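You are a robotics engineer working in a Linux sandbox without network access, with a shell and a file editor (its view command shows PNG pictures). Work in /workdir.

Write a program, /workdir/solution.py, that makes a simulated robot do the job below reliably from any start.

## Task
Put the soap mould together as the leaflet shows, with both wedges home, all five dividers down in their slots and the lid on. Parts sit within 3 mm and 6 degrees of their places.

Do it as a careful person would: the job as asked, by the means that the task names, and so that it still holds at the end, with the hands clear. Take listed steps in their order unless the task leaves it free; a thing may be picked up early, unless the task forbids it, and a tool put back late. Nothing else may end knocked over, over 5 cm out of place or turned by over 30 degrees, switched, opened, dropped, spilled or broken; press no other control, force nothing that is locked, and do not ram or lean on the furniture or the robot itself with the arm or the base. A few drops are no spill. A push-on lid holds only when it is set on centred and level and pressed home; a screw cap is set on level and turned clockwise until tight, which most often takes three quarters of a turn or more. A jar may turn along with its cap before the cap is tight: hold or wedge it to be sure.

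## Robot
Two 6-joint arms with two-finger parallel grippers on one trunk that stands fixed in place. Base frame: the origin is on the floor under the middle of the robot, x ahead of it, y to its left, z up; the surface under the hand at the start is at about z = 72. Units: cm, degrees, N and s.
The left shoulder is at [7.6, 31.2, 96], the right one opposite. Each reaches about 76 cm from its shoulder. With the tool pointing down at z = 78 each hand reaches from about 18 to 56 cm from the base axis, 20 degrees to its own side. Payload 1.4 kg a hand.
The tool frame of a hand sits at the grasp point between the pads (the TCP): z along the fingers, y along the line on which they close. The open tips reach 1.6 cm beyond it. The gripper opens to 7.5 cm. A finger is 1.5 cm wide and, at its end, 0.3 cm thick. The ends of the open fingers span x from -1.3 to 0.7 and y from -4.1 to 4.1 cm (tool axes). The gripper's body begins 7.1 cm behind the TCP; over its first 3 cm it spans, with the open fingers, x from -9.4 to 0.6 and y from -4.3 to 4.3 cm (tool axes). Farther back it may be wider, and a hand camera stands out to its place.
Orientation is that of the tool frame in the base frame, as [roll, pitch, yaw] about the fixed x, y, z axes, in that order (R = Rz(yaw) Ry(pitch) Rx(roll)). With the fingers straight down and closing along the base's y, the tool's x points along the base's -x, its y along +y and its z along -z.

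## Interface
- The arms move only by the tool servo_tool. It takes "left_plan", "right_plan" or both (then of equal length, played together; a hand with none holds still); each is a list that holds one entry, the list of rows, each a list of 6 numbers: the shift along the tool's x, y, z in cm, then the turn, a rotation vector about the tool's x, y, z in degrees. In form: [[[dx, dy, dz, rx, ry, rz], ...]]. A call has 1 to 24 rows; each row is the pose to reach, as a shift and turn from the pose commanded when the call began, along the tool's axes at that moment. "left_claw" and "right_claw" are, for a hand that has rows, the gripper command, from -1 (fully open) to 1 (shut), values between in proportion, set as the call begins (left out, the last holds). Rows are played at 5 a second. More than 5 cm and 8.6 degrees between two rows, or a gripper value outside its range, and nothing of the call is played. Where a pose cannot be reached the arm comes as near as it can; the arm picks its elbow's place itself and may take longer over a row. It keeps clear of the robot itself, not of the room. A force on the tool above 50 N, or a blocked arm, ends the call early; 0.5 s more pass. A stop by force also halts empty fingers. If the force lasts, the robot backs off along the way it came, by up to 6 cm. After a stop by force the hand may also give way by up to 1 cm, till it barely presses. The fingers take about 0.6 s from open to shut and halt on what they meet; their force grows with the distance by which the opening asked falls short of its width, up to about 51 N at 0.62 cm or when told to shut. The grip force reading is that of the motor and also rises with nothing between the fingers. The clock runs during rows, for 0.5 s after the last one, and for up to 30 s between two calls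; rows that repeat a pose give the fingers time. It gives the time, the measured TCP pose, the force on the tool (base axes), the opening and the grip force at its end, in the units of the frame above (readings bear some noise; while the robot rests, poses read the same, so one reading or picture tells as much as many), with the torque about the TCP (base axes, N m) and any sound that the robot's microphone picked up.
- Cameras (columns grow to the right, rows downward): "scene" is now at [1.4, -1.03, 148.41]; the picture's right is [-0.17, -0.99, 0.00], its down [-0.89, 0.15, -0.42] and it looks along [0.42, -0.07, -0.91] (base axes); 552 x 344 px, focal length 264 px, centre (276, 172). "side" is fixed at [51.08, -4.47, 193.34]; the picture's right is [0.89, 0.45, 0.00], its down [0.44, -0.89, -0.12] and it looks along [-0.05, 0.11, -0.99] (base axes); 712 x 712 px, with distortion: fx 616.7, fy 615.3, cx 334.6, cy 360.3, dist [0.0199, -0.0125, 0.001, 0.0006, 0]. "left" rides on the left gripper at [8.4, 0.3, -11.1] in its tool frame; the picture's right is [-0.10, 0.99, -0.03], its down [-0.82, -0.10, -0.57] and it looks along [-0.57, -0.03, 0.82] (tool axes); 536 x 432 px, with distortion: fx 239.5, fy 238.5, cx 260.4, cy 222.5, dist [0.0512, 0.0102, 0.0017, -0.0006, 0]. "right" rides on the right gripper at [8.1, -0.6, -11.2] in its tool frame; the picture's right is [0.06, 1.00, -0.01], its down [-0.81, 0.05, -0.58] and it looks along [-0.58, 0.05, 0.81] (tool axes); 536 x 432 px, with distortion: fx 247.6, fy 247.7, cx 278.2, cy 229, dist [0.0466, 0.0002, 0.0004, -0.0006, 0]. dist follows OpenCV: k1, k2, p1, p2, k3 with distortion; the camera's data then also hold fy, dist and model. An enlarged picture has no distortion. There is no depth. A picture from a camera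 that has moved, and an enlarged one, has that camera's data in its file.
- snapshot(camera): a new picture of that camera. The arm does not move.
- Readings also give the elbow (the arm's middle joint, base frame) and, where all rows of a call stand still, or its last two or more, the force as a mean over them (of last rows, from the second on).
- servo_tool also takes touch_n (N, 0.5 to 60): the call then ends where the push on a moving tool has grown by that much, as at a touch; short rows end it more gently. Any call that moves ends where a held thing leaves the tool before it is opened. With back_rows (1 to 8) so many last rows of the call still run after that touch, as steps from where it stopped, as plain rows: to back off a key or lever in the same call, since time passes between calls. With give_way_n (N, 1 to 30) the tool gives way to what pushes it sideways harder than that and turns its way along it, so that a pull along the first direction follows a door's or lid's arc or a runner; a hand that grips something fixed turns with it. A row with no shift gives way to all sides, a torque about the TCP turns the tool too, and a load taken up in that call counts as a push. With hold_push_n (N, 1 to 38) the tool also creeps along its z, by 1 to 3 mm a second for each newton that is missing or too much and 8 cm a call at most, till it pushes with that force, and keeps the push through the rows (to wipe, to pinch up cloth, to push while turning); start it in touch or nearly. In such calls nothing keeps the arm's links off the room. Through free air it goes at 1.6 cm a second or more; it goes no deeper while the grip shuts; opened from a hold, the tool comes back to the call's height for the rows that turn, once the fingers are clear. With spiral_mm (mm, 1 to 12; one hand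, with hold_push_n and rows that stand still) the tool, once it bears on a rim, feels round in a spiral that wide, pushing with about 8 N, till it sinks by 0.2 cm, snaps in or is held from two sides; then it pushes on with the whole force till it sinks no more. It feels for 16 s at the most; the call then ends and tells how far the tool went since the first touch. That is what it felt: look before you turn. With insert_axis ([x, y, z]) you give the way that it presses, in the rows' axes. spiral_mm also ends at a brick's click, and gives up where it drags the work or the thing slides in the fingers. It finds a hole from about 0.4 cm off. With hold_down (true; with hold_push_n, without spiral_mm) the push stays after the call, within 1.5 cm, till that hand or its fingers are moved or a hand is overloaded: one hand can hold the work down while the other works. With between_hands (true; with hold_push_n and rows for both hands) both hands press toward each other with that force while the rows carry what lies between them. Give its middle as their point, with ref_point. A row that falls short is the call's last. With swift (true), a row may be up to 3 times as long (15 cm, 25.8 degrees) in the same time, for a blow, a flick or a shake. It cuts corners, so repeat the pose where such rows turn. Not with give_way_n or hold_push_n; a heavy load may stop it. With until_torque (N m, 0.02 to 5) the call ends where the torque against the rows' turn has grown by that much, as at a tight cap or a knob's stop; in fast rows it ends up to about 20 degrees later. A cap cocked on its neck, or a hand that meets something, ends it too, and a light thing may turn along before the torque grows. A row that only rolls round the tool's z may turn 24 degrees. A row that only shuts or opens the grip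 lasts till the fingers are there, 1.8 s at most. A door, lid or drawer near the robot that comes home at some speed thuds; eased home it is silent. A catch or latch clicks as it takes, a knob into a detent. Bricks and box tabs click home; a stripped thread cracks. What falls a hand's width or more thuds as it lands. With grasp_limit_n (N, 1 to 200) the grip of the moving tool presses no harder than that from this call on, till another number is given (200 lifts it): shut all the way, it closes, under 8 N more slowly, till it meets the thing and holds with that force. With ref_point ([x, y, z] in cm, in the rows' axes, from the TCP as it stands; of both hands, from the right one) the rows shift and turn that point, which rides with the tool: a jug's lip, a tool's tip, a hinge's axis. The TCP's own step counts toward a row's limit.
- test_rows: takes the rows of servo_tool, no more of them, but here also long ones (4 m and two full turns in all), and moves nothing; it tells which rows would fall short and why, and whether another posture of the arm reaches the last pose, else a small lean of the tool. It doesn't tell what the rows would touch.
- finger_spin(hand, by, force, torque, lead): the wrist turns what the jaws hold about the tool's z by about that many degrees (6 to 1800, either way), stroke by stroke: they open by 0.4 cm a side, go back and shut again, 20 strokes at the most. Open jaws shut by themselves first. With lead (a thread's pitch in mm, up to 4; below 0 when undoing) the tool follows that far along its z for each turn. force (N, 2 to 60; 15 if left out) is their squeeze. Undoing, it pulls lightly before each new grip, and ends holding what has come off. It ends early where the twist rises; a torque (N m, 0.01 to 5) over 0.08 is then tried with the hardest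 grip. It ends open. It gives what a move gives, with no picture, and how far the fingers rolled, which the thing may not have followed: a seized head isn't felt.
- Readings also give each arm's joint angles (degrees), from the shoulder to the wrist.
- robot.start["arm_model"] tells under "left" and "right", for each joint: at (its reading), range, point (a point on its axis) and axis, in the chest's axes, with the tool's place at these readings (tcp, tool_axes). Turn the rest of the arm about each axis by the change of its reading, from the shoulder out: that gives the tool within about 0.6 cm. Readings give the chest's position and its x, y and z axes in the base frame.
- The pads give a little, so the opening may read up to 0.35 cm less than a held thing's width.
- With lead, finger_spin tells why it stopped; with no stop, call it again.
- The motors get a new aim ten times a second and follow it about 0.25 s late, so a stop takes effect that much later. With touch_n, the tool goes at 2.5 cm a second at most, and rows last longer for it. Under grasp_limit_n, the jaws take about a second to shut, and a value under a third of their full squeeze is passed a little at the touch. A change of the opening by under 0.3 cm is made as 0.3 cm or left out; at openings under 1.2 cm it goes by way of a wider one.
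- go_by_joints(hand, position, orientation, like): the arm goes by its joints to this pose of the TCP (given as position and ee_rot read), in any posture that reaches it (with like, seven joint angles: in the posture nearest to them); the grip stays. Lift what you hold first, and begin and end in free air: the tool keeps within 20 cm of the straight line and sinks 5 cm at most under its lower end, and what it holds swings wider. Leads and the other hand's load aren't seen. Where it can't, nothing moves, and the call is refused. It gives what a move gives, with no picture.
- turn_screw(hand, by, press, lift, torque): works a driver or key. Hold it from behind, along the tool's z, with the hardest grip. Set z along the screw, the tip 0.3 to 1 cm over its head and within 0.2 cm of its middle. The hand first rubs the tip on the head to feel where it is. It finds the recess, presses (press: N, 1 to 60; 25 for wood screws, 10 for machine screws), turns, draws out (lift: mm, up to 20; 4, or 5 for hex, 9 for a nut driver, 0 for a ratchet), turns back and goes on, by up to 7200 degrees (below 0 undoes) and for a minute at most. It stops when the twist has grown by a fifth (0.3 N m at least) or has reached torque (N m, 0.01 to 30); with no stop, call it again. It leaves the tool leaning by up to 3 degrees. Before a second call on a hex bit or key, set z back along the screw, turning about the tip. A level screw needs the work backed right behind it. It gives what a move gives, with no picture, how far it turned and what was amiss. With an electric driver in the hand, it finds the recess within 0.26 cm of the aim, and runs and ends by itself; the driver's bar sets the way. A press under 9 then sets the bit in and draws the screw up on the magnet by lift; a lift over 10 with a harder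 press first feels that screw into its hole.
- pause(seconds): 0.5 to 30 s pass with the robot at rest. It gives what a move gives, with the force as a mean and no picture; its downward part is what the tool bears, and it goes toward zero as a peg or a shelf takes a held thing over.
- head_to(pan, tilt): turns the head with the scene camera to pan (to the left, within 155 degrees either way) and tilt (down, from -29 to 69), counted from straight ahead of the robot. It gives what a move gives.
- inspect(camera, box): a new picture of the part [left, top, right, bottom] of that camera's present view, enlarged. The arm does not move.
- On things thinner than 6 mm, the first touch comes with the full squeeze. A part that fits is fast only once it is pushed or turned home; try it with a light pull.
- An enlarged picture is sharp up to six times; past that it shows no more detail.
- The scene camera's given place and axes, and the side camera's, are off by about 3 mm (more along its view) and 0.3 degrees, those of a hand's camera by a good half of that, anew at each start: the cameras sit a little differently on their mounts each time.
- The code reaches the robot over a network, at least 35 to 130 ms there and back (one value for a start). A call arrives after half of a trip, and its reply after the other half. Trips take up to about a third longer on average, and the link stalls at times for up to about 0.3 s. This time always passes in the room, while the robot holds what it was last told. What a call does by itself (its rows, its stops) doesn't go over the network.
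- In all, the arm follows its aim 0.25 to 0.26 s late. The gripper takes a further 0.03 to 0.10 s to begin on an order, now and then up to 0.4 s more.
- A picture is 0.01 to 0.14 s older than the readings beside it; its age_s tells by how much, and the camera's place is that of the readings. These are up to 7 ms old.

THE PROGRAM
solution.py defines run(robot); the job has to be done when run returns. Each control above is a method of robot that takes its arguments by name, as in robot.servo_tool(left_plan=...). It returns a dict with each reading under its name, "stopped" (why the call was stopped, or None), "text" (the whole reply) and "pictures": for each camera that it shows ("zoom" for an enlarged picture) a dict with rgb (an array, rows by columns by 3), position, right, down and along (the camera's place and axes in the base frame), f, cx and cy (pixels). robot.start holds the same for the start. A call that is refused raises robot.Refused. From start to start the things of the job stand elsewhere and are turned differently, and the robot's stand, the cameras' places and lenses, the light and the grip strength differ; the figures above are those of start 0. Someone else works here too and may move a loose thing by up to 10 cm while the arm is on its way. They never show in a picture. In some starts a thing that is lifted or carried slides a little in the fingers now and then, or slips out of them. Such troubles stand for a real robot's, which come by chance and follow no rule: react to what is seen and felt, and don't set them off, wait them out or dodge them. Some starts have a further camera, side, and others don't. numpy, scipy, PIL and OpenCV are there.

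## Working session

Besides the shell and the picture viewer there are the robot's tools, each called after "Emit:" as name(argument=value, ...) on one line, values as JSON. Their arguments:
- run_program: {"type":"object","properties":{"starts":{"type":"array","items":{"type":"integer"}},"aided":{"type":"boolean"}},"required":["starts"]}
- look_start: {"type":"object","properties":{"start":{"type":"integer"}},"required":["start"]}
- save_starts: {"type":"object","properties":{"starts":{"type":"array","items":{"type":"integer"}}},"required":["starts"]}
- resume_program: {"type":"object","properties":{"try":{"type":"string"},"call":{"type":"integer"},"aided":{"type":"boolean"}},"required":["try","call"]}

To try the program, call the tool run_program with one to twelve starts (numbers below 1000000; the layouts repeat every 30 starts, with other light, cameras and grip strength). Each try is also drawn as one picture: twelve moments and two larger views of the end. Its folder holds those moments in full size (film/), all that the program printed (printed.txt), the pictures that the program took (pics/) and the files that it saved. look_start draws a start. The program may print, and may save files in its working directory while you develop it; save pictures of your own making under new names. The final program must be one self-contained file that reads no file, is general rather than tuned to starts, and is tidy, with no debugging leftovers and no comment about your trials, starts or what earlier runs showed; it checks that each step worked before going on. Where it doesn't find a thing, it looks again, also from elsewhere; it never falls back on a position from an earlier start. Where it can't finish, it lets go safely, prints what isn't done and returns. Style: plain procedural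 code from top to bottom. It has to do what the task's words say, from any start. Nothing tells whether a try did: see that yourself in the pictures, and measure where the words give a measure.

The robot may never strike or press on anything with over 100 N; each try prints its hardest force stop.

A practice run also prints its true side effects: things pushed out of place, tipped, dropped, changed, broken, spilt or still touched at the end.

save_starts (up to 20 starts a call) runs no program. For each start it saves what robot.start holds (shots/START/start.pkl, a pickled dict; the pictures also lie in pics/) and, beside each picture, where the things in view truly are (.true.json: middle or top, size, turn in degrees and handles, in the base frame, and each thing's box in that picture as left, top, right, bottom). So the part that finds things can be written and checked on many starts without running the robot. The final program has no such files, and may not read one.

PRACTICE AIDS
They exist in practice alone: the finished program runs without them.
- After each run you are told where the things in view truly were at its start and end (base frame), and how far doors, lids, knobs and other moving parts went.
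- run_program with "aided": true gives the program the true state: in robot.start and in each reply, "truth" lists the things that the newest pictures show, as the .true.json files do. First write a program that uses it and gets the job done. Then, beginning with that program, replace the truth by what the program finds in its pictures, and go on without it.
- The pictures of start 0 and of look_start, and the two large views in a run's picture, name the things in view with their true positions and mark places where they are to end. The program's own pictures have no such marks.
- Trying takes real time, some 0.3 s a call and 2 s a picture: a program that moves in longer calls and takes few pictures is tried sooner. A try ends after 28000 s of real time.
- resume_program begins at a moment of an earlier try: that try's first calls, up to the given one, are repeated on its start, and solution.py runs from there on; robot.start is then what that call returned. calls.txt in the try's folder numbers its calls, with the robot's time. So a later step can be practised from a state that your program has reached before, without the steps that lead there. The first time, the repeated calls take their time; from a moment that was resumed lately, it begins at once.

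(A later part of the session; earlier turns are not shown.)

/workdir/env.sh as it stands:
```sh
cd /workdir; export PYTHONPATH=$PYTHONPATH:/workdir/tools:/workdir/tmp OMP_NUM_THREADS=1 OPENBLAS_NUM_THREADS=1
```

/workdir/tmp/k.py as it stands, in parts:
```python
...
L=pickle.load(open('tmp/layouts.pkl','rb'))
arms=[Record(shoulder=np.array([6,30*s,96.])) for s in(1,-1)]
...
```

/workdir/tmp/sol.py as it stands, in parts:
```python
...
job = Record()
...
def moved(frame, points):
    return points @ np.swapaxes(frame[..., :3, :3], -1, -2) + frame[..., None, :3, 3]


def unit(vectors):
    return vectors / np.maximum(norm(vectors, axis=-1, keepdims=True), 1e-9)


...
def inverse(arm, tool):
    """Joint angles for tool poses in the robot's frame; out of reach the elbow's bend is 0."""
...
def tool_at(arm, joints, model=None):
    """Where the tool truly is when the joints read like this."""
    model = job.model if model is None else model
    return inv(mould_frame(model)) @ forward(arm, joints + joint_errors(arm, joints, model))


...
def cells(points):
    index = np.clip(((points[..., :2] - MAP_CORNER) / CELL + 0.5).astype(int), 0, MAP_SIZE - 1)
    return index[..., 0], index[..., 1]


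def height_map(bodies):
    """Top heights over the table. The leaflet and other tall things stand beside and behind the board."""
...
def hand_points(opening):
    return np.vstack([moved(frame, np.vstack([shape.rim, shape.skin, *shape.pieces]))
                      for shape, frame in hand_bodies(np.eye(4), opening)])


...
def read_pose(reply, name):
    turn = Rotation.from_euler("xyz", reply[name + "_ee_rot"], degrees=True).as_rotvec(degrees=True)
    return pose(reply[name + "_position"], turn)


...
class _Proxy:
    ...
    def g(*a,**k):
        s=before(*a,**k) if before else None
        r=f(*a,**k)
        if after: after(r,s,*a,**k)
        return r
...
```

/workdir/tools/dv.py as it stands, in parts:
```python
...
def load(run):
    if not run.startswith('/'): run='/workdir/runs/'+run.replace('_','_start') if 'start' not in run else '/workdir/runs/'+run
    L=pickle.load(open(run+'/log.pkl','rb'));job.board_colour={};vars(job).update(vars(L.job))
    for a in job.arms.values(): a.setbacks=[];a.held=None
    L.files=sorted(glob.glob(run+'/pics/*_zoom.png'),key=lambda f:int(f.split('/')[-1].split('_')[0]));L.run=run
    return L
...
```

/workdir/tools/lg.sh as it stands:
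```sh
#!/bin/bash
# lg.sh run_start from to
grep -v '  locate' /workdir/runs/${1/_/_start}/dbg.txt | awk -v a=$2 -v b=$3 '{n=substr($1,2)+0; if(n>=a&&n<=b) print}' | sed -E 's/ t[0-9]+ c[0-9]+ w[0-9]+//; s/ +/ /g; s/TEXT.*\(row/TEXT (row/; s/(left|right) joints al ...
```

View /workdir/tmp/a.png

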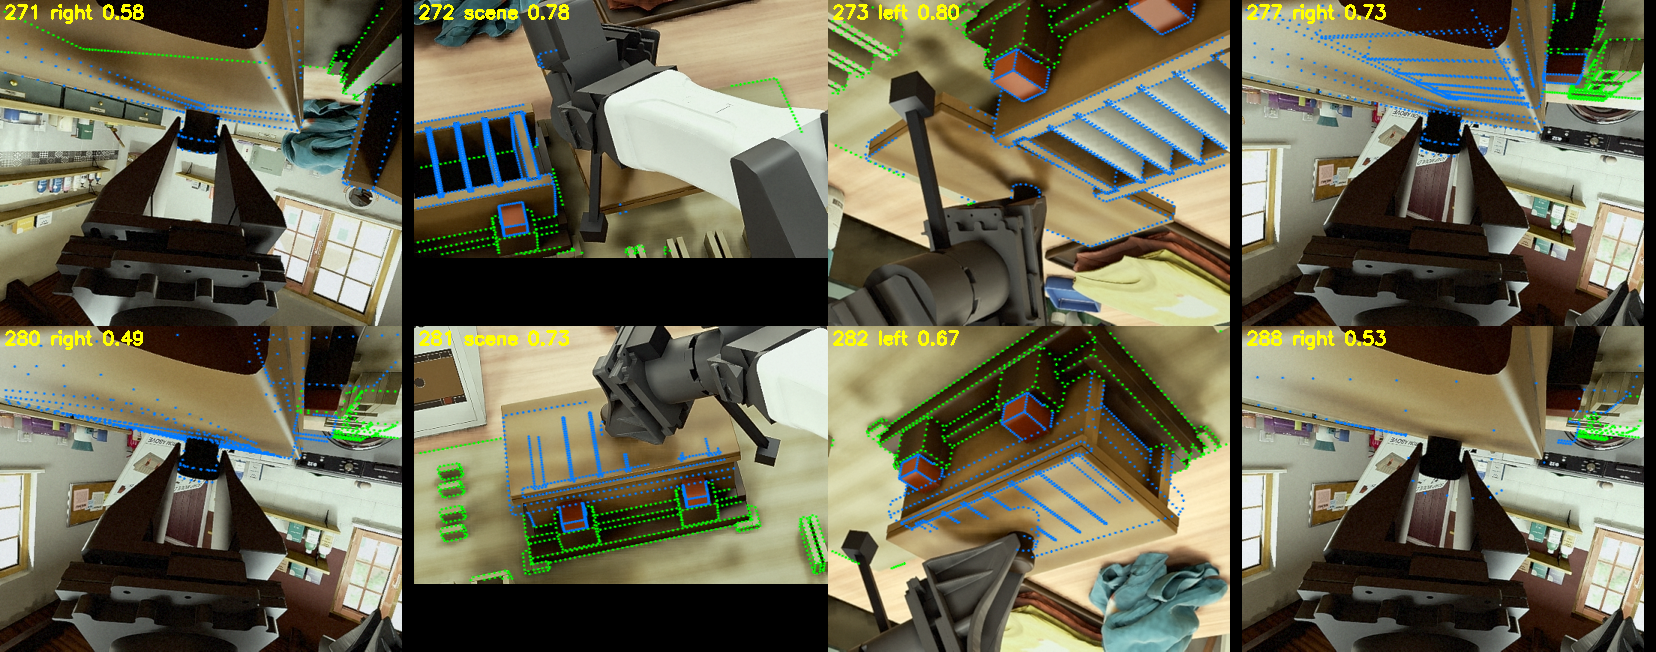

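```bash
. /workdir/env.sh; cd /workdir; tools/lg.sh 017_45 30 190 | grep -v "sink True\|state" | cut -c1-140;  tools/lg.sh 017_45 500 625 | grep -v "sink True\|state" | cut -c1-140
```

```text
[37 p19] PICK side right [-26.19 -1.45 3.28] w 1.32 slack 1.4 cost 20.51 lean 42.0 -24.0 to [. 4.5 4.86]
[43 p22] track side True .91 [ .01 -.01 -.01 -.34 .05 -.19] [20, 21, 22]
[51 p26] line_up True 7 [-.07 -.1 -.23 .05 -.11 .04]
[57 p26] STOPPED servo_tool stopped in row 5 (right hand): the held thing left the tool; the commanded pose is now the measured one
[60 p26] picked False 6.1
[63 p29] track side True .88 [-.24 -.04 .03 .1 -.1 .04] [27, 28, 29]
[63 p29] PICK side right [-26.43 -1.5 3.3 ] w 1.32 slack 1.19 cost 20.75 lean 36.0 -24.0 to [. 4.5 4.86]
[69 p32] track side True .91 [ .02 .02 -.03 -.08 . .03] [30, 31, 32]
[77 p36] line_up True 7 [ .01 -.01 -.04 -.01 -.1 -.01]
[83 p36] STOPPED servo_tool stopped in row 6 (right hand): the held thing left the tool; the commanded pose is now the measured one
[86 p36] picked False 5.21
[89 p39] track side True .84 [-.44 -.51 .02 14.05 -.03 -.02] [37, 38, 39]
[89 p39] PICK side right [-26.85 -1.99 3.3 ] w 1.32 slack .88 cost 18.95 lean 30.0 -24.0 to [. 4.5 4.86]
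[95 p42] track side True .92 [ .01 -.01 -. -.22 .18 .01] [40, 41, 42]
[97 p43] line_up True 4 [-.02 .03 .02 .14 -.03 -.07]
[107 p43] picked False 4.26
[110 p46] track side True .53 [ .04 .09 -.04 -3.39 .56 .19] [44, 45, 46]
[112 p46] PICK side left [-26.8 -1.91 3.27] w 1.32 slack 1.4 cost 20.94 lean .0 0 to [ -9. -17. 3.26]
[116 p48] track side True .88 [ -.26 .57 -.07 -10.47 -.5 -.12] [47, 48]
[116 p48] line_up False 2 [ .29 -1.11 -.37 -8.7 .22 5.59]
[116 p48] picked False 2.72
[118 p50] track side True .88 [ .01 . .01 .02 .03 -. ] [49, 50]
[118 p50] PICK side left [-27.05 -1.33 3.31] w 1.32 slack 1.4 cost 23.69 lean 12.0 0 to [ -9. -17. 3.26]
[122 p52] track side True .83 [-.01 . -.02 .32 -.21 -.01] [51, 52]
[126 p54] line_up True 4 [-.07 .11 -.16 -.04 -.1 -.11]
[137 p56] track side True .8 [-.03 .06 .29 -.38 .93 .08] [55, 56]
[137 p56] picked True 1.28
[137 p56] INSERT left 0 [ -9. -17. 3.26]
[141 p58] track side True .84 [-.06 -.02 .07 -.1 -.66 -.25] [57, 58]
[143 p59] line_up True 3 [ .02 -.16 -.15 -.29 -.14 .05]
[146 p60] line_up True 1 [ .07 -.16 .14 -.18 -.16 .05]
[147 p60] insert True 1.28 hold [-.02 .07 -.37 .51 .27 .04]
[152 p62] track side True .78 [ .05 -.18 .12 -.55 -.1 -.03] [61, 62]
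[153 p62] PICK side right [ -8.95 -17.18 3.37] w 1.32 slack 1.4 cost 5.09 lean .0 -12.0 to [. 4.5 4.86]
[158 p65] track side True .71 [-.02 -.01 . .66 -.31 .08] [63, 64, 65]
[160 p66] line_up True 4 [-.11 -.11 .07 -.27 -.23 -.05]
[169 p69] track side True .89 [ .06 .14 .14 -.04 .07 -.08] [67, 68, 69]
[169 p69] picked True 1.29
[169 p69] INSERT right -12.0 [. 4.5 4.86]
[175 p72] track side True .86 [ .09 -.08 .03 -.13 .27 .12] [70, 71, 72]
[175 p72] line_up True 3 [-.21 .35 .09 .35 1.21 1.15]
[182 p76] track side True .81 [ .02 -.1 .08 -.94 .2 -.11] [74, 75, 76]
[182 p76] line_up True 4 [-.03 .16 -.12 -.04 .4 -.07]
[185 p76] insert True 1.29 hold [ .22 . -.23 -1.11 -.54 -.08]
[501 p221] line_up True 4 [-.04 -.05 .13 -.33 -.01 .04]
[508 p223] track wedge True .92 [ .17 -.24 -.06 1.2 -.11 -.58] [222, 223]
[508 p223] picked True 2.52
[508 p223] INSERT left 0 [-20.5 -11.77 2.39]
[513 p225] track wedge True .77 [-.09 .13 -.46 .53 -.13 .39] [224, 225]
[515 p226] line_up True 3 [-.29 .18 .11 .41 -.04 .54]
[518 p227] line_up True 1 [-.03 -.02 .07 -.13 .12 .2 ]
[520 p227] insert True 2.49 hold [-.26 .17 .46 1.25 .25 1.2 ]
[525 p229] track wedge True .88 [ .02 -.12 .01 -.39 -1.27 -.36] [228, 229]
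[527 p229] PICK wedge right [-20.47 -11.89 2.4 ] w 2.25 slack .95 cost 5.16 lean .0 .0 to [ 6.2 -6.43 3.92]
[532 p232] track wedge True .8 [-.04 .01 -.06 -.2 -.32 .73] [230, 231, 232]
[534 p233] line_up True 4 [-.04 -.04 . .18 -.26 .35]
[543 p236] track wedge True .9 [-.26 .2 .06 .63 .62 .1 ] [234, 235, 236]
[543 p236] picked True 2.22
[543 p236] INSERT right .0 [ 6.2 -6.43 3.92]
[548 p239] track wedge True .88 [-.01 -.02 . .08 -.23 -.2 ] [237, 238, 239]
[550 p240] line_up True 4 [ .1 .08 -.02 .16 -.2 -.05]
[555 p242] line_up True 2 [-.11 .03 .01 .08 .1 .18]
[560 p245] track wedge True .67 [ . -.1 .06 -.36 .88 -.49] [243, 244, 245]
[560 p245] insert True 2.21 hold [-.13 .22 -.05 -.66 -.35 1.25]
[568 p249] track wedge True .88 [ .09 -.07 .01 -.35 -.44 1.38] [246, 247, 248, 249]
[568 p249] FILLED wedge [.09 .01 1.48]
[568 p249] PICK divider right [ 15.47 -10.86 2.75] w .28 slack .7 cost 3.22 lean .0 .0 to [-5.47 .01 5.54]
[573 p252] track divider True .78 [ .17 -1.23 -1.34 -60.93 10.23 -17.49] [250, 251, 252]
[573 p252] line_up False 3 [ .32 5.59 1.01 49.02 10.1 -38.31]
[573 p252] picked False 1.01
[576 p255] track divider True .78 [ .01 -.01 . .02 -.02 -.06] [253, 254, 255]
[576 p255] PICK divider right [ 22.21 -15.24 2.74] w .28 slack 1.0 cost 4.96 lean .0 .0 to [-5.47 .01 5.54]
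[581 p258] track divider True .9 [ . 1.31 -.41 -34.06 -3.08 9.99] [256, 257, 258]
[581 p258] line_up False 3 [ .96 5.21 1.44 34.33 -3.42 -8.12]
[581 p258] picked False 1.31
[584 p261] track divider True .87 [-.01 .01 .01 -.05 -.06 -.09] [259, 260, 261]
[584 p261] PICK divider right [ 23.52 -15.46 2.33] w .28 slack .61 cost 9.0 lean .0 .0 to [-5.47 .01 5.54]
[589 p264] track divider True .84 [-.01 .04 -.01 -.18 .15 .26] [262, 263, 264]
[593 p267] track divider True .9 [ . -.01 -. .76 .04 -.11] [265, 266, 267]
[593 p267] line_up True 6 [ .09 .08 -.09 -.95 -.4 .33]
[596 p267] picked False .81
[599 p270] track divider True .86 [ .02 -. . -.03 .02 .26] [268, 269, 270]
[599 p270] PICK divider right [ 23.53 -15.47 2.31] w .28 slack .67 cost 13.22 lean .0 .0 to [-5.47 .01 5.54]
[604 p273] track divider True .87 [-.01 -.05 .01 .88 .07 -.19] [271, 272, 273]
[608 p275] line_up True 5 [ .12 -.15 -.03 .27 -.19 .06]
[612 p275] picked False .81
[615 p278] track divider True .86 [ .02 .04 -.02 -1.38 -.07 .07] [276, 277, 278]
[615 p278] PICK divider right [ 23.52 -15.49 2.31] w .28 slack .61 cost 15.68 lean .0 .0 to [-5.47 .01 5.54]
[620 p281] track divider True .86 [-.01 .02 .01 .48 -. .09] [279, 280, 281]
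[622 p282] line_up True 4 [-.1 .07 -.04 .38 .02 -.33]
```

View /workdir/runs/017_start45/film.png

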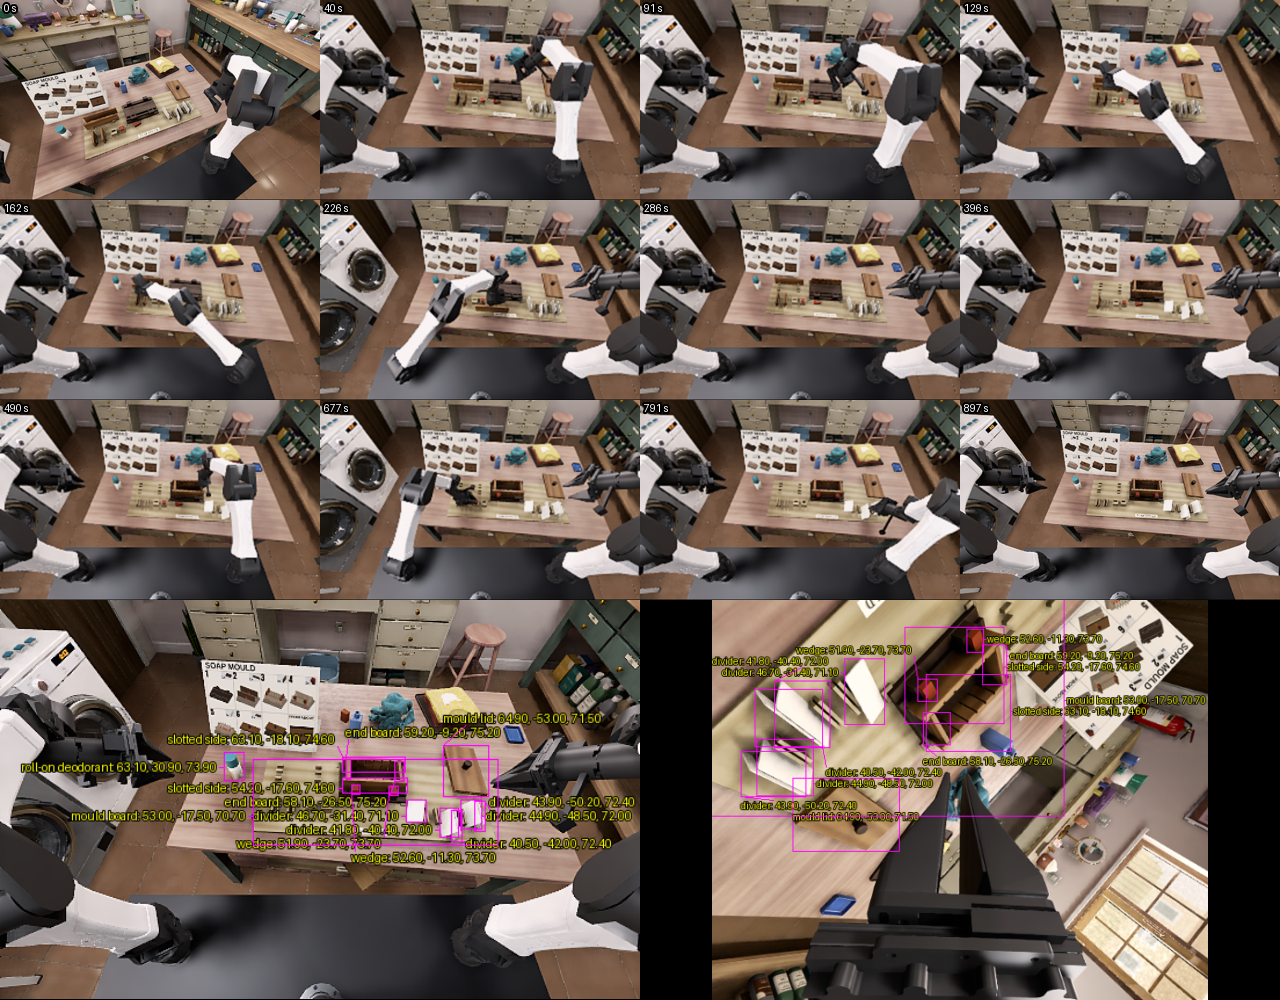

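```bash
. /workdir/env.sh; cd /workdir; cat > tools/moves.py <<'E'
"""when the board or an untouched part moved, and high forces"""
from dv import *
for run in sys.argv[1:]:
    try: L=load(run)
    except Exception: continue
    last=None;o=[];lastn=0
    for n,(name,kw,r) in enumerate(L.log):
        for t in r.get('truth') or []:
            if t['name']=='mould base':
                c=np.r_[t['centre'][:2],t['yaw']]
                if last is not None and (np.abs(c-last)>[.15,.15,.5]).any(): o.append('%d-%d:%s'%(lastn,n,c-last))
                last=c;lastn=n
    F=[]
    for n,(name,kw,r) in enumerate(L.log):
        for a in('left','right'):
            if a+'_plan' in kw and norm(r[a+'_wrist_force'][:2])>7: F.append('%d:%s'%(n,np.round(r[a+'_wrist_force'])))
    print(run,*o,'\n    F',*F[:14])
E
python tools/moves.py 016_{31,34,39,47} 017_{32,43,44,45,48,52} | sed -E 's/ +/ /g; s/\b0\./\./g'
```

```text
016_31 
 F
016_34 121-122:[ . -.1 -1. ] 
 F 423:[ 7. 2. -1.]
016_39 
 F 83:[-7. -3. .]
016_47 517-518:[. . 1.] 651-652:[ .1 . -1. ] 
 F 56:[ 8. -1. -2.] 92:[ 8. . -4.] 464:[ 5. 5. -1.] 747:[-6. -4. -1.]
017_32 630-641:[ .1 . -1. ] 
 F 72:[-8. -2. 2.]
017_43 119-120:[-.1 . 1. ] 160-161:[ . . -1.] 163-164:[. . 1.] 181-182:[ . . -1.] 187-188:[-.1 . 1. ] 
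 F 41:[-7. 2. -1.] 291:[7. . 1.] 295:[ 7. -2. 1.] 302:[ 8. 1. -2.] 487:[ 8. -2. 3.]
017_44 131-132:[-1.2 -.3 1. ] 
 F 49:[-7. -3. 1.]
017_45 55-56:[-.2 . . ] 81-82:[-.2 -.1 . ] 101-102:[-.2 . . ] 215-216:[-.5 . 1. ] 217-218:[-.6 -.5 . ] 674-675:[.5 .4 1. ] 
 F 81:[ 6. 5. -.] 216:[ 9. 7. -4.] 422:[-6. 6. 15.] 438:[-5. 5. 14.] 454:[-6. 7. 16.] 610:[-5. -5. 15.] 624:[-4. -6. 13.] 691:[-4. -6. 13.]
017_48 105-106:[-.2 .1 . ] 143-144:[. . 1.] 151-152:[-.1 . -1. ] 
 F 578:[ 6. -3. -3.] 1514:[ 7. 2. -2.]
017_52 
 F 465:[-7. . 8.] 664:[-7. -2. .] 676:[-6. 4. 1.]
```

```bash
. /workdir/env.sh; cd /workdir; cat tools/calls.py; tools/lg.sh 017_45 196 224 | cut -c1-140; python tools/calls.py 017_45 211 222;  tools/lg.sh 017_44 112 138 | cut -c1-140; python tools/calls.py 017_44 126 135; tools/lg.sh 017_45 400 440 | cut -c1-140;python tools/calls.py 017_45 418 424
```

```text
"""calls.py run from to: the moves with the tool in the mould frame"""
from dv import *
L=load(sys.argv[1])
for n in range(int(sys.argv[2]),int(sys.argv[3])+1):
    name,kw,rep=L.log[n]
    if name!='servo_tool': continue
    h='left' if 'left_plan' in kw else 'right';a=job.arms[h];q=inverse(a,read_pose(rep,h));t=tool_at(a,q)
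    print(n,h[0],len(kw[h+'_plan'][0]),*[round(v,2) for k,v in kw.items() if 'plan' not in k],'|',t[:3,3],t[:3,2],'bend %.0f'%q[2],'open',rep[h+'_opening'],rep[h+'_grasp_force'],rep[h+'_wrist_force'],(rep['stopped'] or '')[:17])
[199 p83] track side True .78 [ .01 -.04 .03 -1.25 .27 .07] [81, 82, 83]
[205 p87] track side True .77 [-.01 -.01 .01 .04 -.15 -.12] [85, 86, 87]
[209 p90] track side True .72 [-. .01 -.01 -.03 -.02 -.03] [88, 89, 90]
[209 p90] line_up True 10 [-.17 -. -.1 -.21 -.34 -.06]
[221 p93] track side True .52 [-.1 -.04 -.13 -.27 -2.95 .26] [91, 92, 93]
[223 p93] picked True 1.29
[223 p93] INSERT right .0 [ . -4.47 4.86]
211 r 3 | [-19.39   5.57   5.  ] [-0.61  0.33 -0.72] bend 18 open 4.29 0.1 [-2.5, -1.0, 2.0] 
212 r 2 10 1.0 | [-19.46   5.33   5.04] [-0.62  0.32 -0.72] bend 20 open 2.38 8.4 [-1.0, -0.1, 1.9] 
213 r 4 | [-19.75   4.62   5.23] [-0.63  0.33 -0.7 ] bend 30 open 2.0 7.0 [3.2, 0.3, 1.1] 
214 r 7 | [-19.56   4.37   5.33] [-0.63  0.32 -0.71] bend 29 open 1.69 8.3 [3.2, 2.2, -0.8] 
215 r 5 | [-19.53   4.1    5.85] [-0.62  0.31 -0.72] bend 30 open 1.64 5.7 [2.9, 3.2, -1.9] 
216 r 2 200 1.0 | [-19.49   3.55   5.94] [-0.62  0.29 -0.73] bend 29 open 1.45 53.7 [9.0, 6.7, -4.1] 
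217 r 2 | [-19.34   3.34   6.  ] [-0.61  0.28 -0.74] bend 29 open 1.41 53.9 [2.1, 1.9, -1.9] 
218 r 4 | [-18.89   2.9    8.18] [-0.59  0.27 -0.76] bend 28 open 1.29 53.6 [-5.6, -2.9, -1.8] 
222 r 2 | [-17.87   2.68  10.6 ] [-0.6   0.3  -0.75] bend 38 open 1.29 54.4 [1.2, 0.0, -1.0] 
[117 p50] track side True .89 [-.02 .01 -.01 -.06 .02 .11] [47, 48, 49, 50]
[117 p50] FILLED side [.03 .01 .12]
[117 p50] state s3/1
[117 p50] PICK side right [-25.67 4.21 3.17] w 1.3 slack 1.4 cost 8.49 lean 24.0 .0 to [ . -4.38 4.72]
[122 p53] track side True .71 [-.01 -.04 .05 -1.33 .08 -.01] [51, 52, 53]
[126 p56] track side True .72 [-. . -. -.07 . -.02] [54, 55, 56]
[126 p56] line_up True 6 [-.18 -.13 -.1 .25 -.26 . ]
[136 p57] picked True 1.27
[136 p57] INSERT right .0 [ . -4.38 4.72]
127 r 8 | [-24.13   5.48   4.53] [-0.6   0.32 -0.73] bend 23 open 4.26 0.0 [-1.6, -0.7, 0.7] 
128 r 2 | [-24.11   5.52   4.33] [-0.6   0.32 -0.73] bend 23 open 4.26 0.0 [-0.9, -0.5, 0.5] 
129 r 2 10 1.0 | [-24.3    5.01   4.1 ] [-0.61  0.3  -0.74] bend 23 open 1.65 12.3 [-2.8, -0.4, 0.2] 
130 r 4 | [-24.54   4.8    4.13] [-0.62  0.32 -0.72] bend 29 open 1.68 13.4 [3.9, 2.6, 0.2] 
131 r 7 | [-24.47   4.67   4.26] [-0.62  0.31 -0.72] bend 29 open 1.66 12.3 [5.1, 2.8, -3.6] 
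132 r 7 | [-23.95   3.12   5.73] [-0.59  0.26 -0.76] bend 29 open 1.34 6.4 [-0.2, 0.1, -1.3] 
133 r 2 200 1.0 | [-23.94   3.1    5.88] [-0.59  0.26 -0.76] bend 29 open 1.27 50.4 [0.0, 1.8, -1.6] 
134 r 2 | [-23.93   3.1    5.85] [-0.59  0.26 -0.76] bend 29 open 1.27 49.5 [-0.5, 0.4, -1.2] 
135 r 4 | [-24.1    3.7    8.83] [-0.59  0.28 -0.75] bend 26 open 1.27 49.7 [0.3, 0.6, -1.3] 
[400 p173] line_up True 2 [ .06 .02 .18 .17 .08 -.05]
[401 p173] sink True 1 -.02 [.1, -.1, -.3]
[402 p173] sink True 1 .27 [-.3, .5, .8]
[405 p176] track wedge True .85 [-.04 -.06 .03 .11 1.06 .4 ] [174, 175, 176]
[405 p176] insert True 2.2 hold [-.02 .26 -.08 -1.06 -1.54 .05]
[413 p180] track wedge True .89 [-. -.05 .01 -.22 -.48 -.32] [177, 178, 179, 180]
[413 p180] FILLED wedge [.04 .01 .62]
[413 p180] state s6/5 s3/5 e6/1 e4/0 w4/1
[413 p180] PICK wedge left [ -5.25 -10.51 1.09] w 2.52 slack .71 cost 25.86 lean .0 0 to [-20.5 -11.77 2.39]
[418 p183] track wedge True .89 [-.06 .02 -.01 .43 .3 .49] [181, 182, 183]
[420 p184] line_up True 4 [-.12 .11 -.09 -.34 .14 .2 ]
[424 p184] picked False 3.25
[427 p187] track wedge True .91 [ .03 -. .01 -.21 -.12 .22] [185, 186, 187]
[427 p187] PICK wedge left [ -5.25 -10.52 1.11] w 2.52 slack .71 cost 29.87 lean .0 0 to [-20.5 -11.77 2.39]
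[432 p190] track wedge True .91 [-.01 -. . .2 -.09 -.12] [188, 189, 190]
[436 p192] line_up True 5 [ .03 .14 -.05 .07 .11 -.1 ]
[440 p192] picked False 3.25
419 l 5 | [ -7.46 -11.24   5.49] [ 0.78  0.17 -0.6 ] bend 68 open 3.25 0.1 [-0.5, -0.1, 0.3] 
421 l 6 | [ -7.53 -11.1    3.96] [ 0.78  0.18 -0.6 ] bend 67 open 3.25 0.1 [-3.0, 3.7, 10.3] 
422 l 4 | [ -7.54 -10.89   3.78] [ 0.77  0.19 -0.61] bend 66 open 3.23 0.1 [-6.5, 6.3, 15.0] 
423 l 8 | [ -7.53 -11.29   6.57] [ 0.78  0.18 -0.61] bend 68 open 3.25 0.0 [-0.2, -0.4, 0.3] 
424 l 2 | [ -7.59 -11.28   7.34] [ 0.78  0.18 -0.61] bend 68 open 3.25 0.1 [0.0, -0.5, -0.9] 
```

```bash
. /workdir/env.sh; cd /workdir; cat > tools/contact.py <<'E'
"""contact.py run n...: line of action in tool frame, and the hand's points with least headroom"""
from dv import *
L=load(sys.argv[1])
for n in map(int,sys.argv[2:]):
    name,kw,rep=L.log[n];h='left' if 'left_plan' in kw else 'right';a=job.arms[h];T=read_pose(rep,h);q=inverse(a,T);t=tool_at(a,q)
    F=np.array(rep[h+'_wrist_force']);M=100*np.array(rep[h+'_wrist_torque']);p=np.cross(F,M)/(F@F)
    print(n,h,'q',q,'F',F,'M',M,'point',p@T[:3,:3],'dir',unit(F)@T[:3,:3],'\n',t[:3])
    k=sum(x[0]=='inspect' for x in L.log[:n]);v=[v for v in L.views if v.npic==k][0]
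    H=height_map([(job.shapes['board'],np.eye(4))]+[(job.shapes[k],p) for k,p in v.parts])
    P=hand_points(rep[h+'_opening']);W=moved(t,P);g=W[:,2]-H[cells(W)];g[P[:,2]>0]=9
    for i in np.argsort(g)[:30:10]: print('   ',P[i],W[i],round(g[i],2))
    print('  pic',k)
E
python tools/contact.py 017_45 422 610 624 | sed -E 's/ +/ /g; s/\b0\./\./g'; tools/lg.sh 017_43 600 800 | grep "PICK\|picked"
```

```text
422 left q [-37.84 62.36 66.38 -7.29 -30.28 26.38] F [-6.5 6.3 15. ] M [171. 27. 32.] point [ 8.71 1.39 -4.58] dir [-.41 -.29 -.87] 
 [[ -.58 -.25 .77 -7.54]
 [ -.17 .97 .19 -10.89]
 [ -.79 -.02 -.61 3.78]]
 [ 10.4 2.2 -10.2] [-22.04 -12.44 1.65] -1.49
 [ 10.4 -1.47 -10.2 ] [-21.12 -15.99 1.73] 1.73
 [ 7. 1.5 -13. ] [-22.05 -13.06 6.07] 2.93
 pic 184
610 right q [-36.45 41.62 96.62 22.73 38.18 -20.58] F [-4.7 -5.2 14.8] M [-5. 8. 8.] point [ .56 -.31 -.13] dir [-.12 .2 -.97] 
 [[ -.23 -.84 -.49 26.33]
 [ -.92 .02 .39 -17.74]
 [ -.32 .54 -.78 5.57]]
 [-4.71 -2.11 -2.79] [ 30.56 -14.55 8.08] 2.67
 [ .6 -1.12 -.15] [ 27.2 -18.37 4.89] 4.89
 [-.92 -1.09 -.02] [ 27.47 -16.92 5.29] 5.29
 pic 275
624 right q [-35.71 44.03 92.4 24.49 39.61 -19.47] F [-3.8 -5.9 12.9] M [-3. 12. 4.] point [ .79 -.35 -.18] dir [-.16 .14 -.98] 
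 [[ -.24 -.82 -.52 26.27]
 [ -.92 .02 .4 -16.23]
 [ -.31 .57 -.76 5.63]]
 [ .6 1.12 -.15] [ 25.28 -16.82 6.19] .81
 [-3.06 -1.36 -1.07] [ 28.68 -13.87 6.64] 4.45
 [ .6 -1.12 -.15] [ 27.13 -16.86 4.92] 4.92
 pic 282
[618 p306] PICK end board left [-33.55 -11.84 2.68] w 1.18 slack 1.4 cost 17.27 lean .0 0 to [ -3. -17. 2.64]
[634 p312] picked True 1.09
[653 p320] PICK end board right [ -3.18 -16.99 2.46] w 1.18 slack 1.4 cost 1.24 lean .0 .0 to [9.07 .01 5.44]
[667 p325] picked True 1.09
[696 p339] PICK wedge left [-21.22 -12.18 2.29] w 2.33 slack 1.19 cost 4.93 lean .0 .0 to [-6.42 -6.66 3.89]
[712 p346] picked True 2.3
[741 p361] PICK wedge left [-23.06 -7.84 1.13] w 2.61 slack 1.4 cost 37.42 lean .0 0 to [ -3. -17. 1.16]
[757 p367] picked True 2.58
[778 p376] PICK wedge right [ -3.08 -17.12 1.13] w 1.5 slack 1.19 cost 24.08 lean .0 0 to [ 9. -17. 1.31]
[791 p381] picked False 2.69
[794 p384] PICK wedge right [ -3.34 -17.04 1.2 ] w 1.5 slack 1.4 cost 27.83 lean .0 0 to [ 9. -17. 1.31]
```

```bash
. /workdir/env.sh; cd /workdir; tools/lg.sh 017_43 778 880 | grep -v "line_up\|sink" | cut -c1-130; python tools/calls.py 017_43 785 806;  python tools/dv.py 017_43 1 381 384 387; grep -h -A30 "PICK wedge" runs/01[5-7]*/dbg.txt | grep "PICK wedge\|picked" | sed -E 's/.*PICK wedge.* w ([0-9.]+).*/\1/; s/.*picked//' | paste -s | sed 's/\t/ /g' | grep -oE "[0-9]\.[0-9]+  (True|False)" | sed -E 's/([0-9]\.[0-9])[0-9]/\1/' | sort | uniq -c
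```

```text
[778 p376] PICK wedge right [ -3.08 -17.12 1.13] w 1.5 slack 1.19 cost 24.08 lean .0 0 to [ 9. -17. 1.31]
[783 p379] track wedge True .91 [-.05 -.06 -.02 -.21 .19 -.8 ] [377, 378, 379]
[791 p381] picked False 2.69
[794 p384] track wedge True .9 [-.02 .29 .14 1.52 -.6 .51] [382, 383, 384]
[794 p384] PICK wedge right [ -3.34 -17.04 1.2 ] w 1.5 slack 1.4 cost 27.83 lean .0 0 to [ 9. -17. 1.31]
[799 p387] track wedge True .85 [ . -.01 . -.06 .49 -.87] [385, 386, 387]
[805 p388] picked False 3.0
[808 p391] track wedge True .92 [-.01 .35 .21 .98 .27 -.1 ] [389, 390, 391]
[808 p391] PICK wedge right [ -3.71 -16.88 1.2 ] w 1.5 slack 1.4 cost 31.92 lean .0 0 to [ 3. -17. 1.31]
[813 p394] track wedge True .9 [ .01 . . -.11 -.3 .4 ] [392, 393, 394]
[819 p395] picked False 3.0
[822 p398] track wedge True .87 [-.01 .4 .23 2.63 -.16 .18] [396, 397, 398]
[822 p398] PICK wedge right [ -4.15 -16.71 1.19] w 1.5 slack 1.21 cost 26.57 lean .0 0 to [ -3. -17. 1.31]
[828 p401] track wedge True .72 [ .03 -.01 -.01 .27 .18 .39] [399, 400, 401]
[834 p402] picked False 2.69
[837 p405] track wedge True .79 [ . .44 .01 3.8 -.21 .05] [403, 404, 405]
[837 p405] PICK wedge right [ -4.57 -16.74 1.16] w 1.5 slack 1.4 cost 31.52 lean .0 0 to [ -9. -17. 1.31]
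[842 p408] track wedge True .86 [-.01 -. -.01 .32 -.13 -1.13] [406, 407, 408]
[850 p410] picked False 3.0
[853 p413] track wedge True .78 [-. .35 -.01 6.74 -.18 .77] [411, 412, 413]
[853 p413] PICK wedge right [ -4.92 -16.76 1.16] w 1.5 slack 1.4 cost 35.53 lean .0 0 to [ -9. -17. 1.31]
[858 p416] track wedge True .83 [-.02 .02 .02 .01 .1 -.18] [414, 415, 416]
[865 p417] picked True 1.46
[865 p417] INSERT right 0 [ -9. -17. 1.31]
[871 p420] track wedge True .88 [ .7 .03 -.12 .26 -.24 -1.06] [418, 419, 420]
[877 p422] insert True 1.46 hold [ .5 .13 .44 .36 1.06 -.03]
786 r 5 | [ -2.33 -15.27   4.64] [-0.49 -0.1  -0.87] bend 60 open 2.69 0.1 [-0.6, -0.2, 0.0] 
788 r 4 | [ -2.41 -15.32   3.43] [-0.5  -0.09 -0.86] bend 61 open 2.69 0.1 [1.2, -0.2, 2.2] 
789 r 4 | [ -2.64 -15.27   3.33] [-0.51 -0.09 -0.85] bend 61 open 2.69 0.4 [-1.7, -2.4, 4.4] 
790 r 6 | [ -2.39 -15.73   5.89] [-0.51 -0.11 -0.85] bend 60 open 2.69 0.1 [0.1, -0.4, -0.3] 
791 r 2 | [ -2.21 -15.62   6.49] [-0.51 -0.11 -0.85] bend 60 open 2.69 0.0 [-3.9, -1.1, 0.5] 
795 r 4 0.23 | [ -2.29 -15.38   5.83] [-0.49 -0.08 -0.87] bend 62 open 3.0 0.2 [-0.7, 0.2, -0.7] 
796 r 4 | [ -2.37 -15.22   4.73] [-0.5  -0.08 -0.86] bend 62 open 3.0 0.1 [-1.1, 0.1, 0.1] 
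800 r 5 | [ -2.71 -15.31   4.77] [-0.49 -0.08 -0.87] bend 61 open 3.0 0.0 [-0.7, -0.3, 0.2] 
802 r 4 | [ -2.85 -15.3    3.44] [-0.5  -0.08 -0.86] bend 62 open 3.0 0.2 [0.7, -0.7, 3.4] 
803 r 4 | [ -3.04 -15.21   3.35] [-0.52 -0.08 -0.85] bend 62 open 3.0 0.1 [-1.2, -1.8, 4.5] 
804 r 6 | [ -2.64 -15.68   5.81] [-0.5  -0.09 -0.86] bend 62 open 3.0 0.1 [0.2, -0.4, -0.9] 
805 r 2 | [ -2.62 -15.76   6.38] [-0.5  -0.1  -0.86] bend 62 open 3.0 0.1 [1.4, 0.3, 0.5] 
      2 1.4  False
      4 1.4  True
      5 1.5  False
      2 1.5  True
      8 2.2  True
      1 2.3  False
     24 2.3  True
      4 2.4  True
      3 2.5  False
      5 2.5  True
      2 2.6  True
      2 4.7  True
```

View /workdir/tmp/a.png

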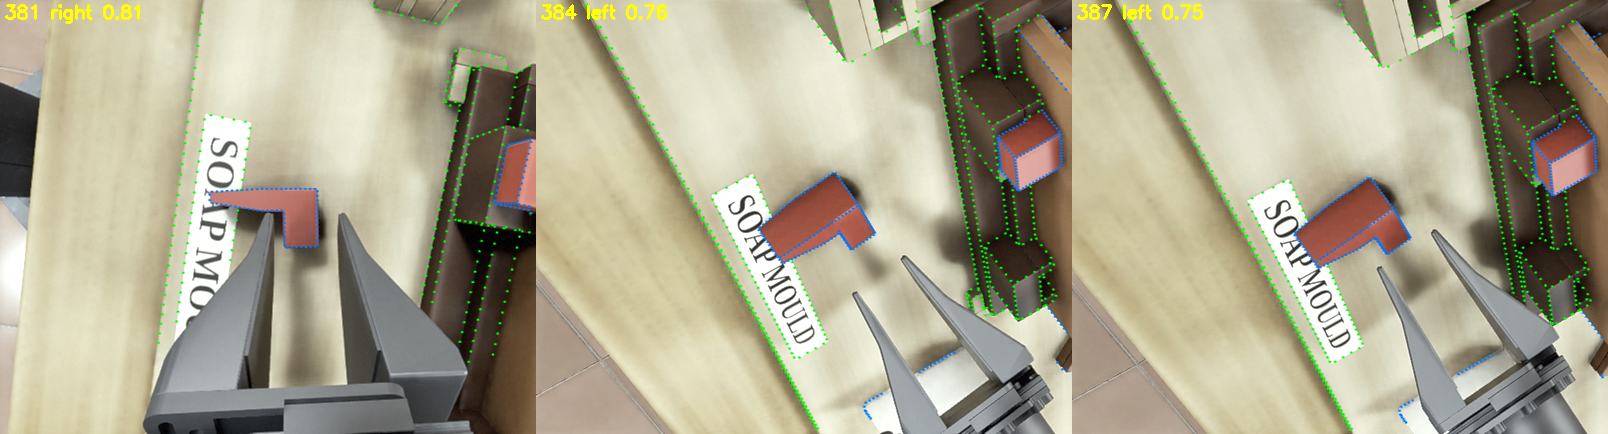

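```bash
. /workdir/env.sh; cd /workdir; tools/lg.sh 017_48 92 150 | grep -v "track" | cut -c1-130; echo; tools/lg.sh 017_52 405 506 | grep -v "state" | cut -c1-130; echo; tools/lg.sh 017_44 37 95 | cut -c1-130
```

```text
[97 p46] line_up True 6 [-.15 .07 .13 -.33 -.11 .07]
[103 p46] STOPPED servo_tool stopped in row 6 (left hand): the held thing left the tool; the commanded pose is now the measured on
[111 p49] picked True 1.36
[111 p49] INSERT left 12.0 [ . -4.63 4.67]
[121 p55] line_up True 6 [-.1 -.08 .06 .4 .48 -.21]
[142 p70] line_up True 15 [-.04 .27 -.18 .64 -.01 .09]
[146 p70] sink False 4 1.16 [-2.4, 3.3, 2.8]

[405 p198] track divider True .63 [ .08 -.22 .04 -1.84 .69 -1.21] [196, 197, 198]
[405 p198] insert True .2 hold [-.11 .14 -.29 -1.28 -1.2 1.76]
[413 p202] track divider True .72 [-.07 -. .01 -.18 .96 -.1 ] [199, 200, 201, 202]
[413 p202] FILLED divider [.03 .01 .98]
[413 p202] PICK divider left [ 26.36 -13.49 2.77] w .29 slack .59 cost 12.89 lean .0 .0 to [-.01 .01 5.42]
[418 p204] track divider True .75 [ .04 -.01 -.04 .21 .5 .1 ] [203, 204]
[422 p206] line_up True 4 [-.08 -.09 .02 .02 -.15 .03]
[429 p207] picked True .26
[429 p207] INSERT left .0 [-.01 .01 5.42]
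[434 p210] track divider True .67 [ .13 .18 .11 -4.19 -.36 .09] [208, 209, 210]
[436 p211] line_up True 4 [-.01 .01 .19 -.25 -.01 -.11]
[441 p213] line_up True 2 [-.11 .03 .02 .06 .16 -.06]
[442 p213] sink True 1 -.0 [.1, .2, 1.2]
[445 p213] sink False 3 .92 [-3.3, -.3, 4.8]
[451 p216] track divider True .72 [ .01 -.01 .02 -.28 -.52 -.09] [214, 215, 216]
[453 p217] line_up True 4 [-.08 -.04 .03 .26 -.1 .23]
[456 p217] sink False 3 .98 [-1.3, .6, 3.7]
[461 p220] track divider True .7 [ .01 .04 .01 -.5 .47 -.06] [218, 219, 220]
[463 p221] line_up True 4 [ .03 -.04 -.07 -.23 -.13 -.18]
[464 p221] sink True 1 -.09 [-.6, -.1, -.1]
[469 p221] sink False 5 1.23 [-3.8, .3, 4.6]
[475 p224] track divider True .68 [-.02 -.04 -.01 .58 -.49 .09] [222, 223, 224]
[475 p224] line_up True 3 [ .09 .01 .05 .28 -.56 -.05]
[476 p224] sink True 1 -.14 [.2, .0, .1]
[479 p224] sink False 3 .91 [-4.5, .2, 7.2]
[481 p224] insert False .26 hold [-.02 -.27 -.17 -3.14 .9 3.06]
[484 p227] track divider True .7 [ .03 .02 .01 -.5 -.24 -.03] [225, 226, 227]
[487 p230] track divider True .46 [-.25 .04 .01 .7 -.98 -.23] [228, 229, 230]
[487 p230] misfit divider [.31 5.39 1.43]
[487 p230] INSERT left 0 [ 9. -17. 2.6]
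[492 p233] track divider True .82 [-.02 -.16 -.05 4.39 -.57 .19] [231, 232, 233]
[494 p234] line_up True 4 [ .05 .06 .03 .35 .08 -.03]
[497 p235] line_up True 1 [-.05 .04 .03 .56 .18 -.12]
[498 p235] sink True 1 .57 [-.7, 1.8, 3.9]
[498 p235] insert True .26 hold [ .02 .26 .05 2.87 .54 -3.33]
[504 p238] track divider False .82 [. . . . . .] [236, 237, 238]
[504 p238] forget divider [ 9. -17. 2.6]
[504 p238] SEARCH divider [ 9. -17. 2.6]

[37 p19] forget divider [ 33.87 -15.17 2.68]
[37 p19] PICK side right [-27.72 -1.52 3.19] w 1.3 slack 1.4 cost 17.48 lean 30.0 -18.0 to [. 4.41 4.72]
[42 p22] track side True .86 [-.01 -.01 .01 -.52 .19 -.03] [20, 21, 22]
[46 p24] line_up True 5 [-.21 -.11 -.25 .18 -.18 -.05]
[58 p27] track side True .86 [ .03 -.37 -1.96 -7. -4.03 .2 ] [25, 26, 27]
[60 p27] picked True 1.26
[60 p27] HANDOVER right [-14.21 -6.82 20.36] 1.3
[62 p28] track side True .57 [ .29 .23 .23 4.62 -1.63 .16] [28]
[65 p29] track side True .75 [-.3 .14 -.5 .44 -.53 -1.15] [29]
[66 p30] track side True .77 [-.02 -.02 .07 .22 -.54 .01] [30]
[69 p30] handed [('left', False, 4.8), ('right', True, 1.26)]
[69 p30] HANDOVER right [-19.58 -26.26 17.04] 6.33
[71 p31] track side True .79 [-.18 .06 -.3 1.24 -.74 -.74] [31]
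[73 p32] track side True .94 [-.08 -.03 -.03 -.11 -.46 .09] [32]
[75 p33] track side True .95 [-.12 -.03 -.02 -.16 -.32 .25] [33]
[81 p33] handed [('left', True, 6.39), ('right', False, 7.5)]
[81 p33] HANDOVER left [-19.27 -22.34 13.86] 1.3
[83 p34] track side True .73 [ .02 .08 -. .42 .11 .29] [34]
[85 p35] track side True .78 [ .13 -.09 .24 .44 -.52 -.12] [35]
[87 p36] track side True .78 [ .07 -.1 .35 .21 .16 -.11] [36]
[93 p36] handed [('left', False, 7.49), ('right', True, 1.26)]
[93 p36] INSERT right .0 [. 4.41 4.72]
```

```bash
. /workdir/env.sh; cd /workdir; python tools/dv.py 017_52 1 214 215 216 214r 231 231r; python tools/calls.py 017_52 440 446;  python tools/calls.py 017_44 62 69
```

```text
440 l 5 | [-0.31 -0.52 12.18] [ 0.04  0.71 -0.7 ] bend 99 open 0.26 13.9 [-0.4, -0.6, 0.5] 
442 l 4 | [-0.43 -0.64 10.82] [ 0.04  0.71 -0.7 ] bend 100 open 0.26 13.9 [0.1, 0.2, 1.2] 
443 l 6 | [-0.35 -0.65  9.89] [ 0.04  0.72 -0.7 ] bend 101 open 0.26 13.3 [-5.6, -0.4, 6.2] 
444 l 22 | [-0.31 -0.65  9.8 ] [ 0.04  0.72 -0.69] bend 101 open 0.26 14.0 [-5.3, 0.7, 5.9] 
445 l 22 | [-0.34 -0.61  9.68] [ 0.04  0.72 -0.7 ] bend 101 open 0.28 14.2 [-3.3, -0.3, 4.8] 
446 l 5 | [-0.46 -0.75 11.44] [ 0.04  0.71 -0.7 ] bend 100 open 0.26 13.6 [-0.5, 0.4, -1.0] 
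63 l 18 0.12 | [-34.33 -15.78  51.88] [ 0.79  0.62 -0.01] bend 88 open 3.3 0.0 [-1.3, 0.1, -1.6] 
64 l 17 0.12 | [-26.62  -2.3   21.6 ] [0.96 0.23 0.13] bend 58 open 3.3 0.0 [-0.8, 0.5, 1.1] 
67 l 2 200 -0.28 | [-26.63  -2.31  21.61] [0.96 0.23 0.13] bend 58 open 4.8 0.1 [-1.1, 0.1, 0.5] 
68 l 14 | [-43.32  -7.67  48.64] [ 0.65  0.76 -0.06] bend 71 open 4.8 0.1 [3.0, 1.5, 0.9] 
69 l 13 | [-49.64 -27.11  32.83] [ 0.65  0.41 -0.64] bend 82 open 4.8 0.1 [-0.1, 0.1, 0.2] 
```

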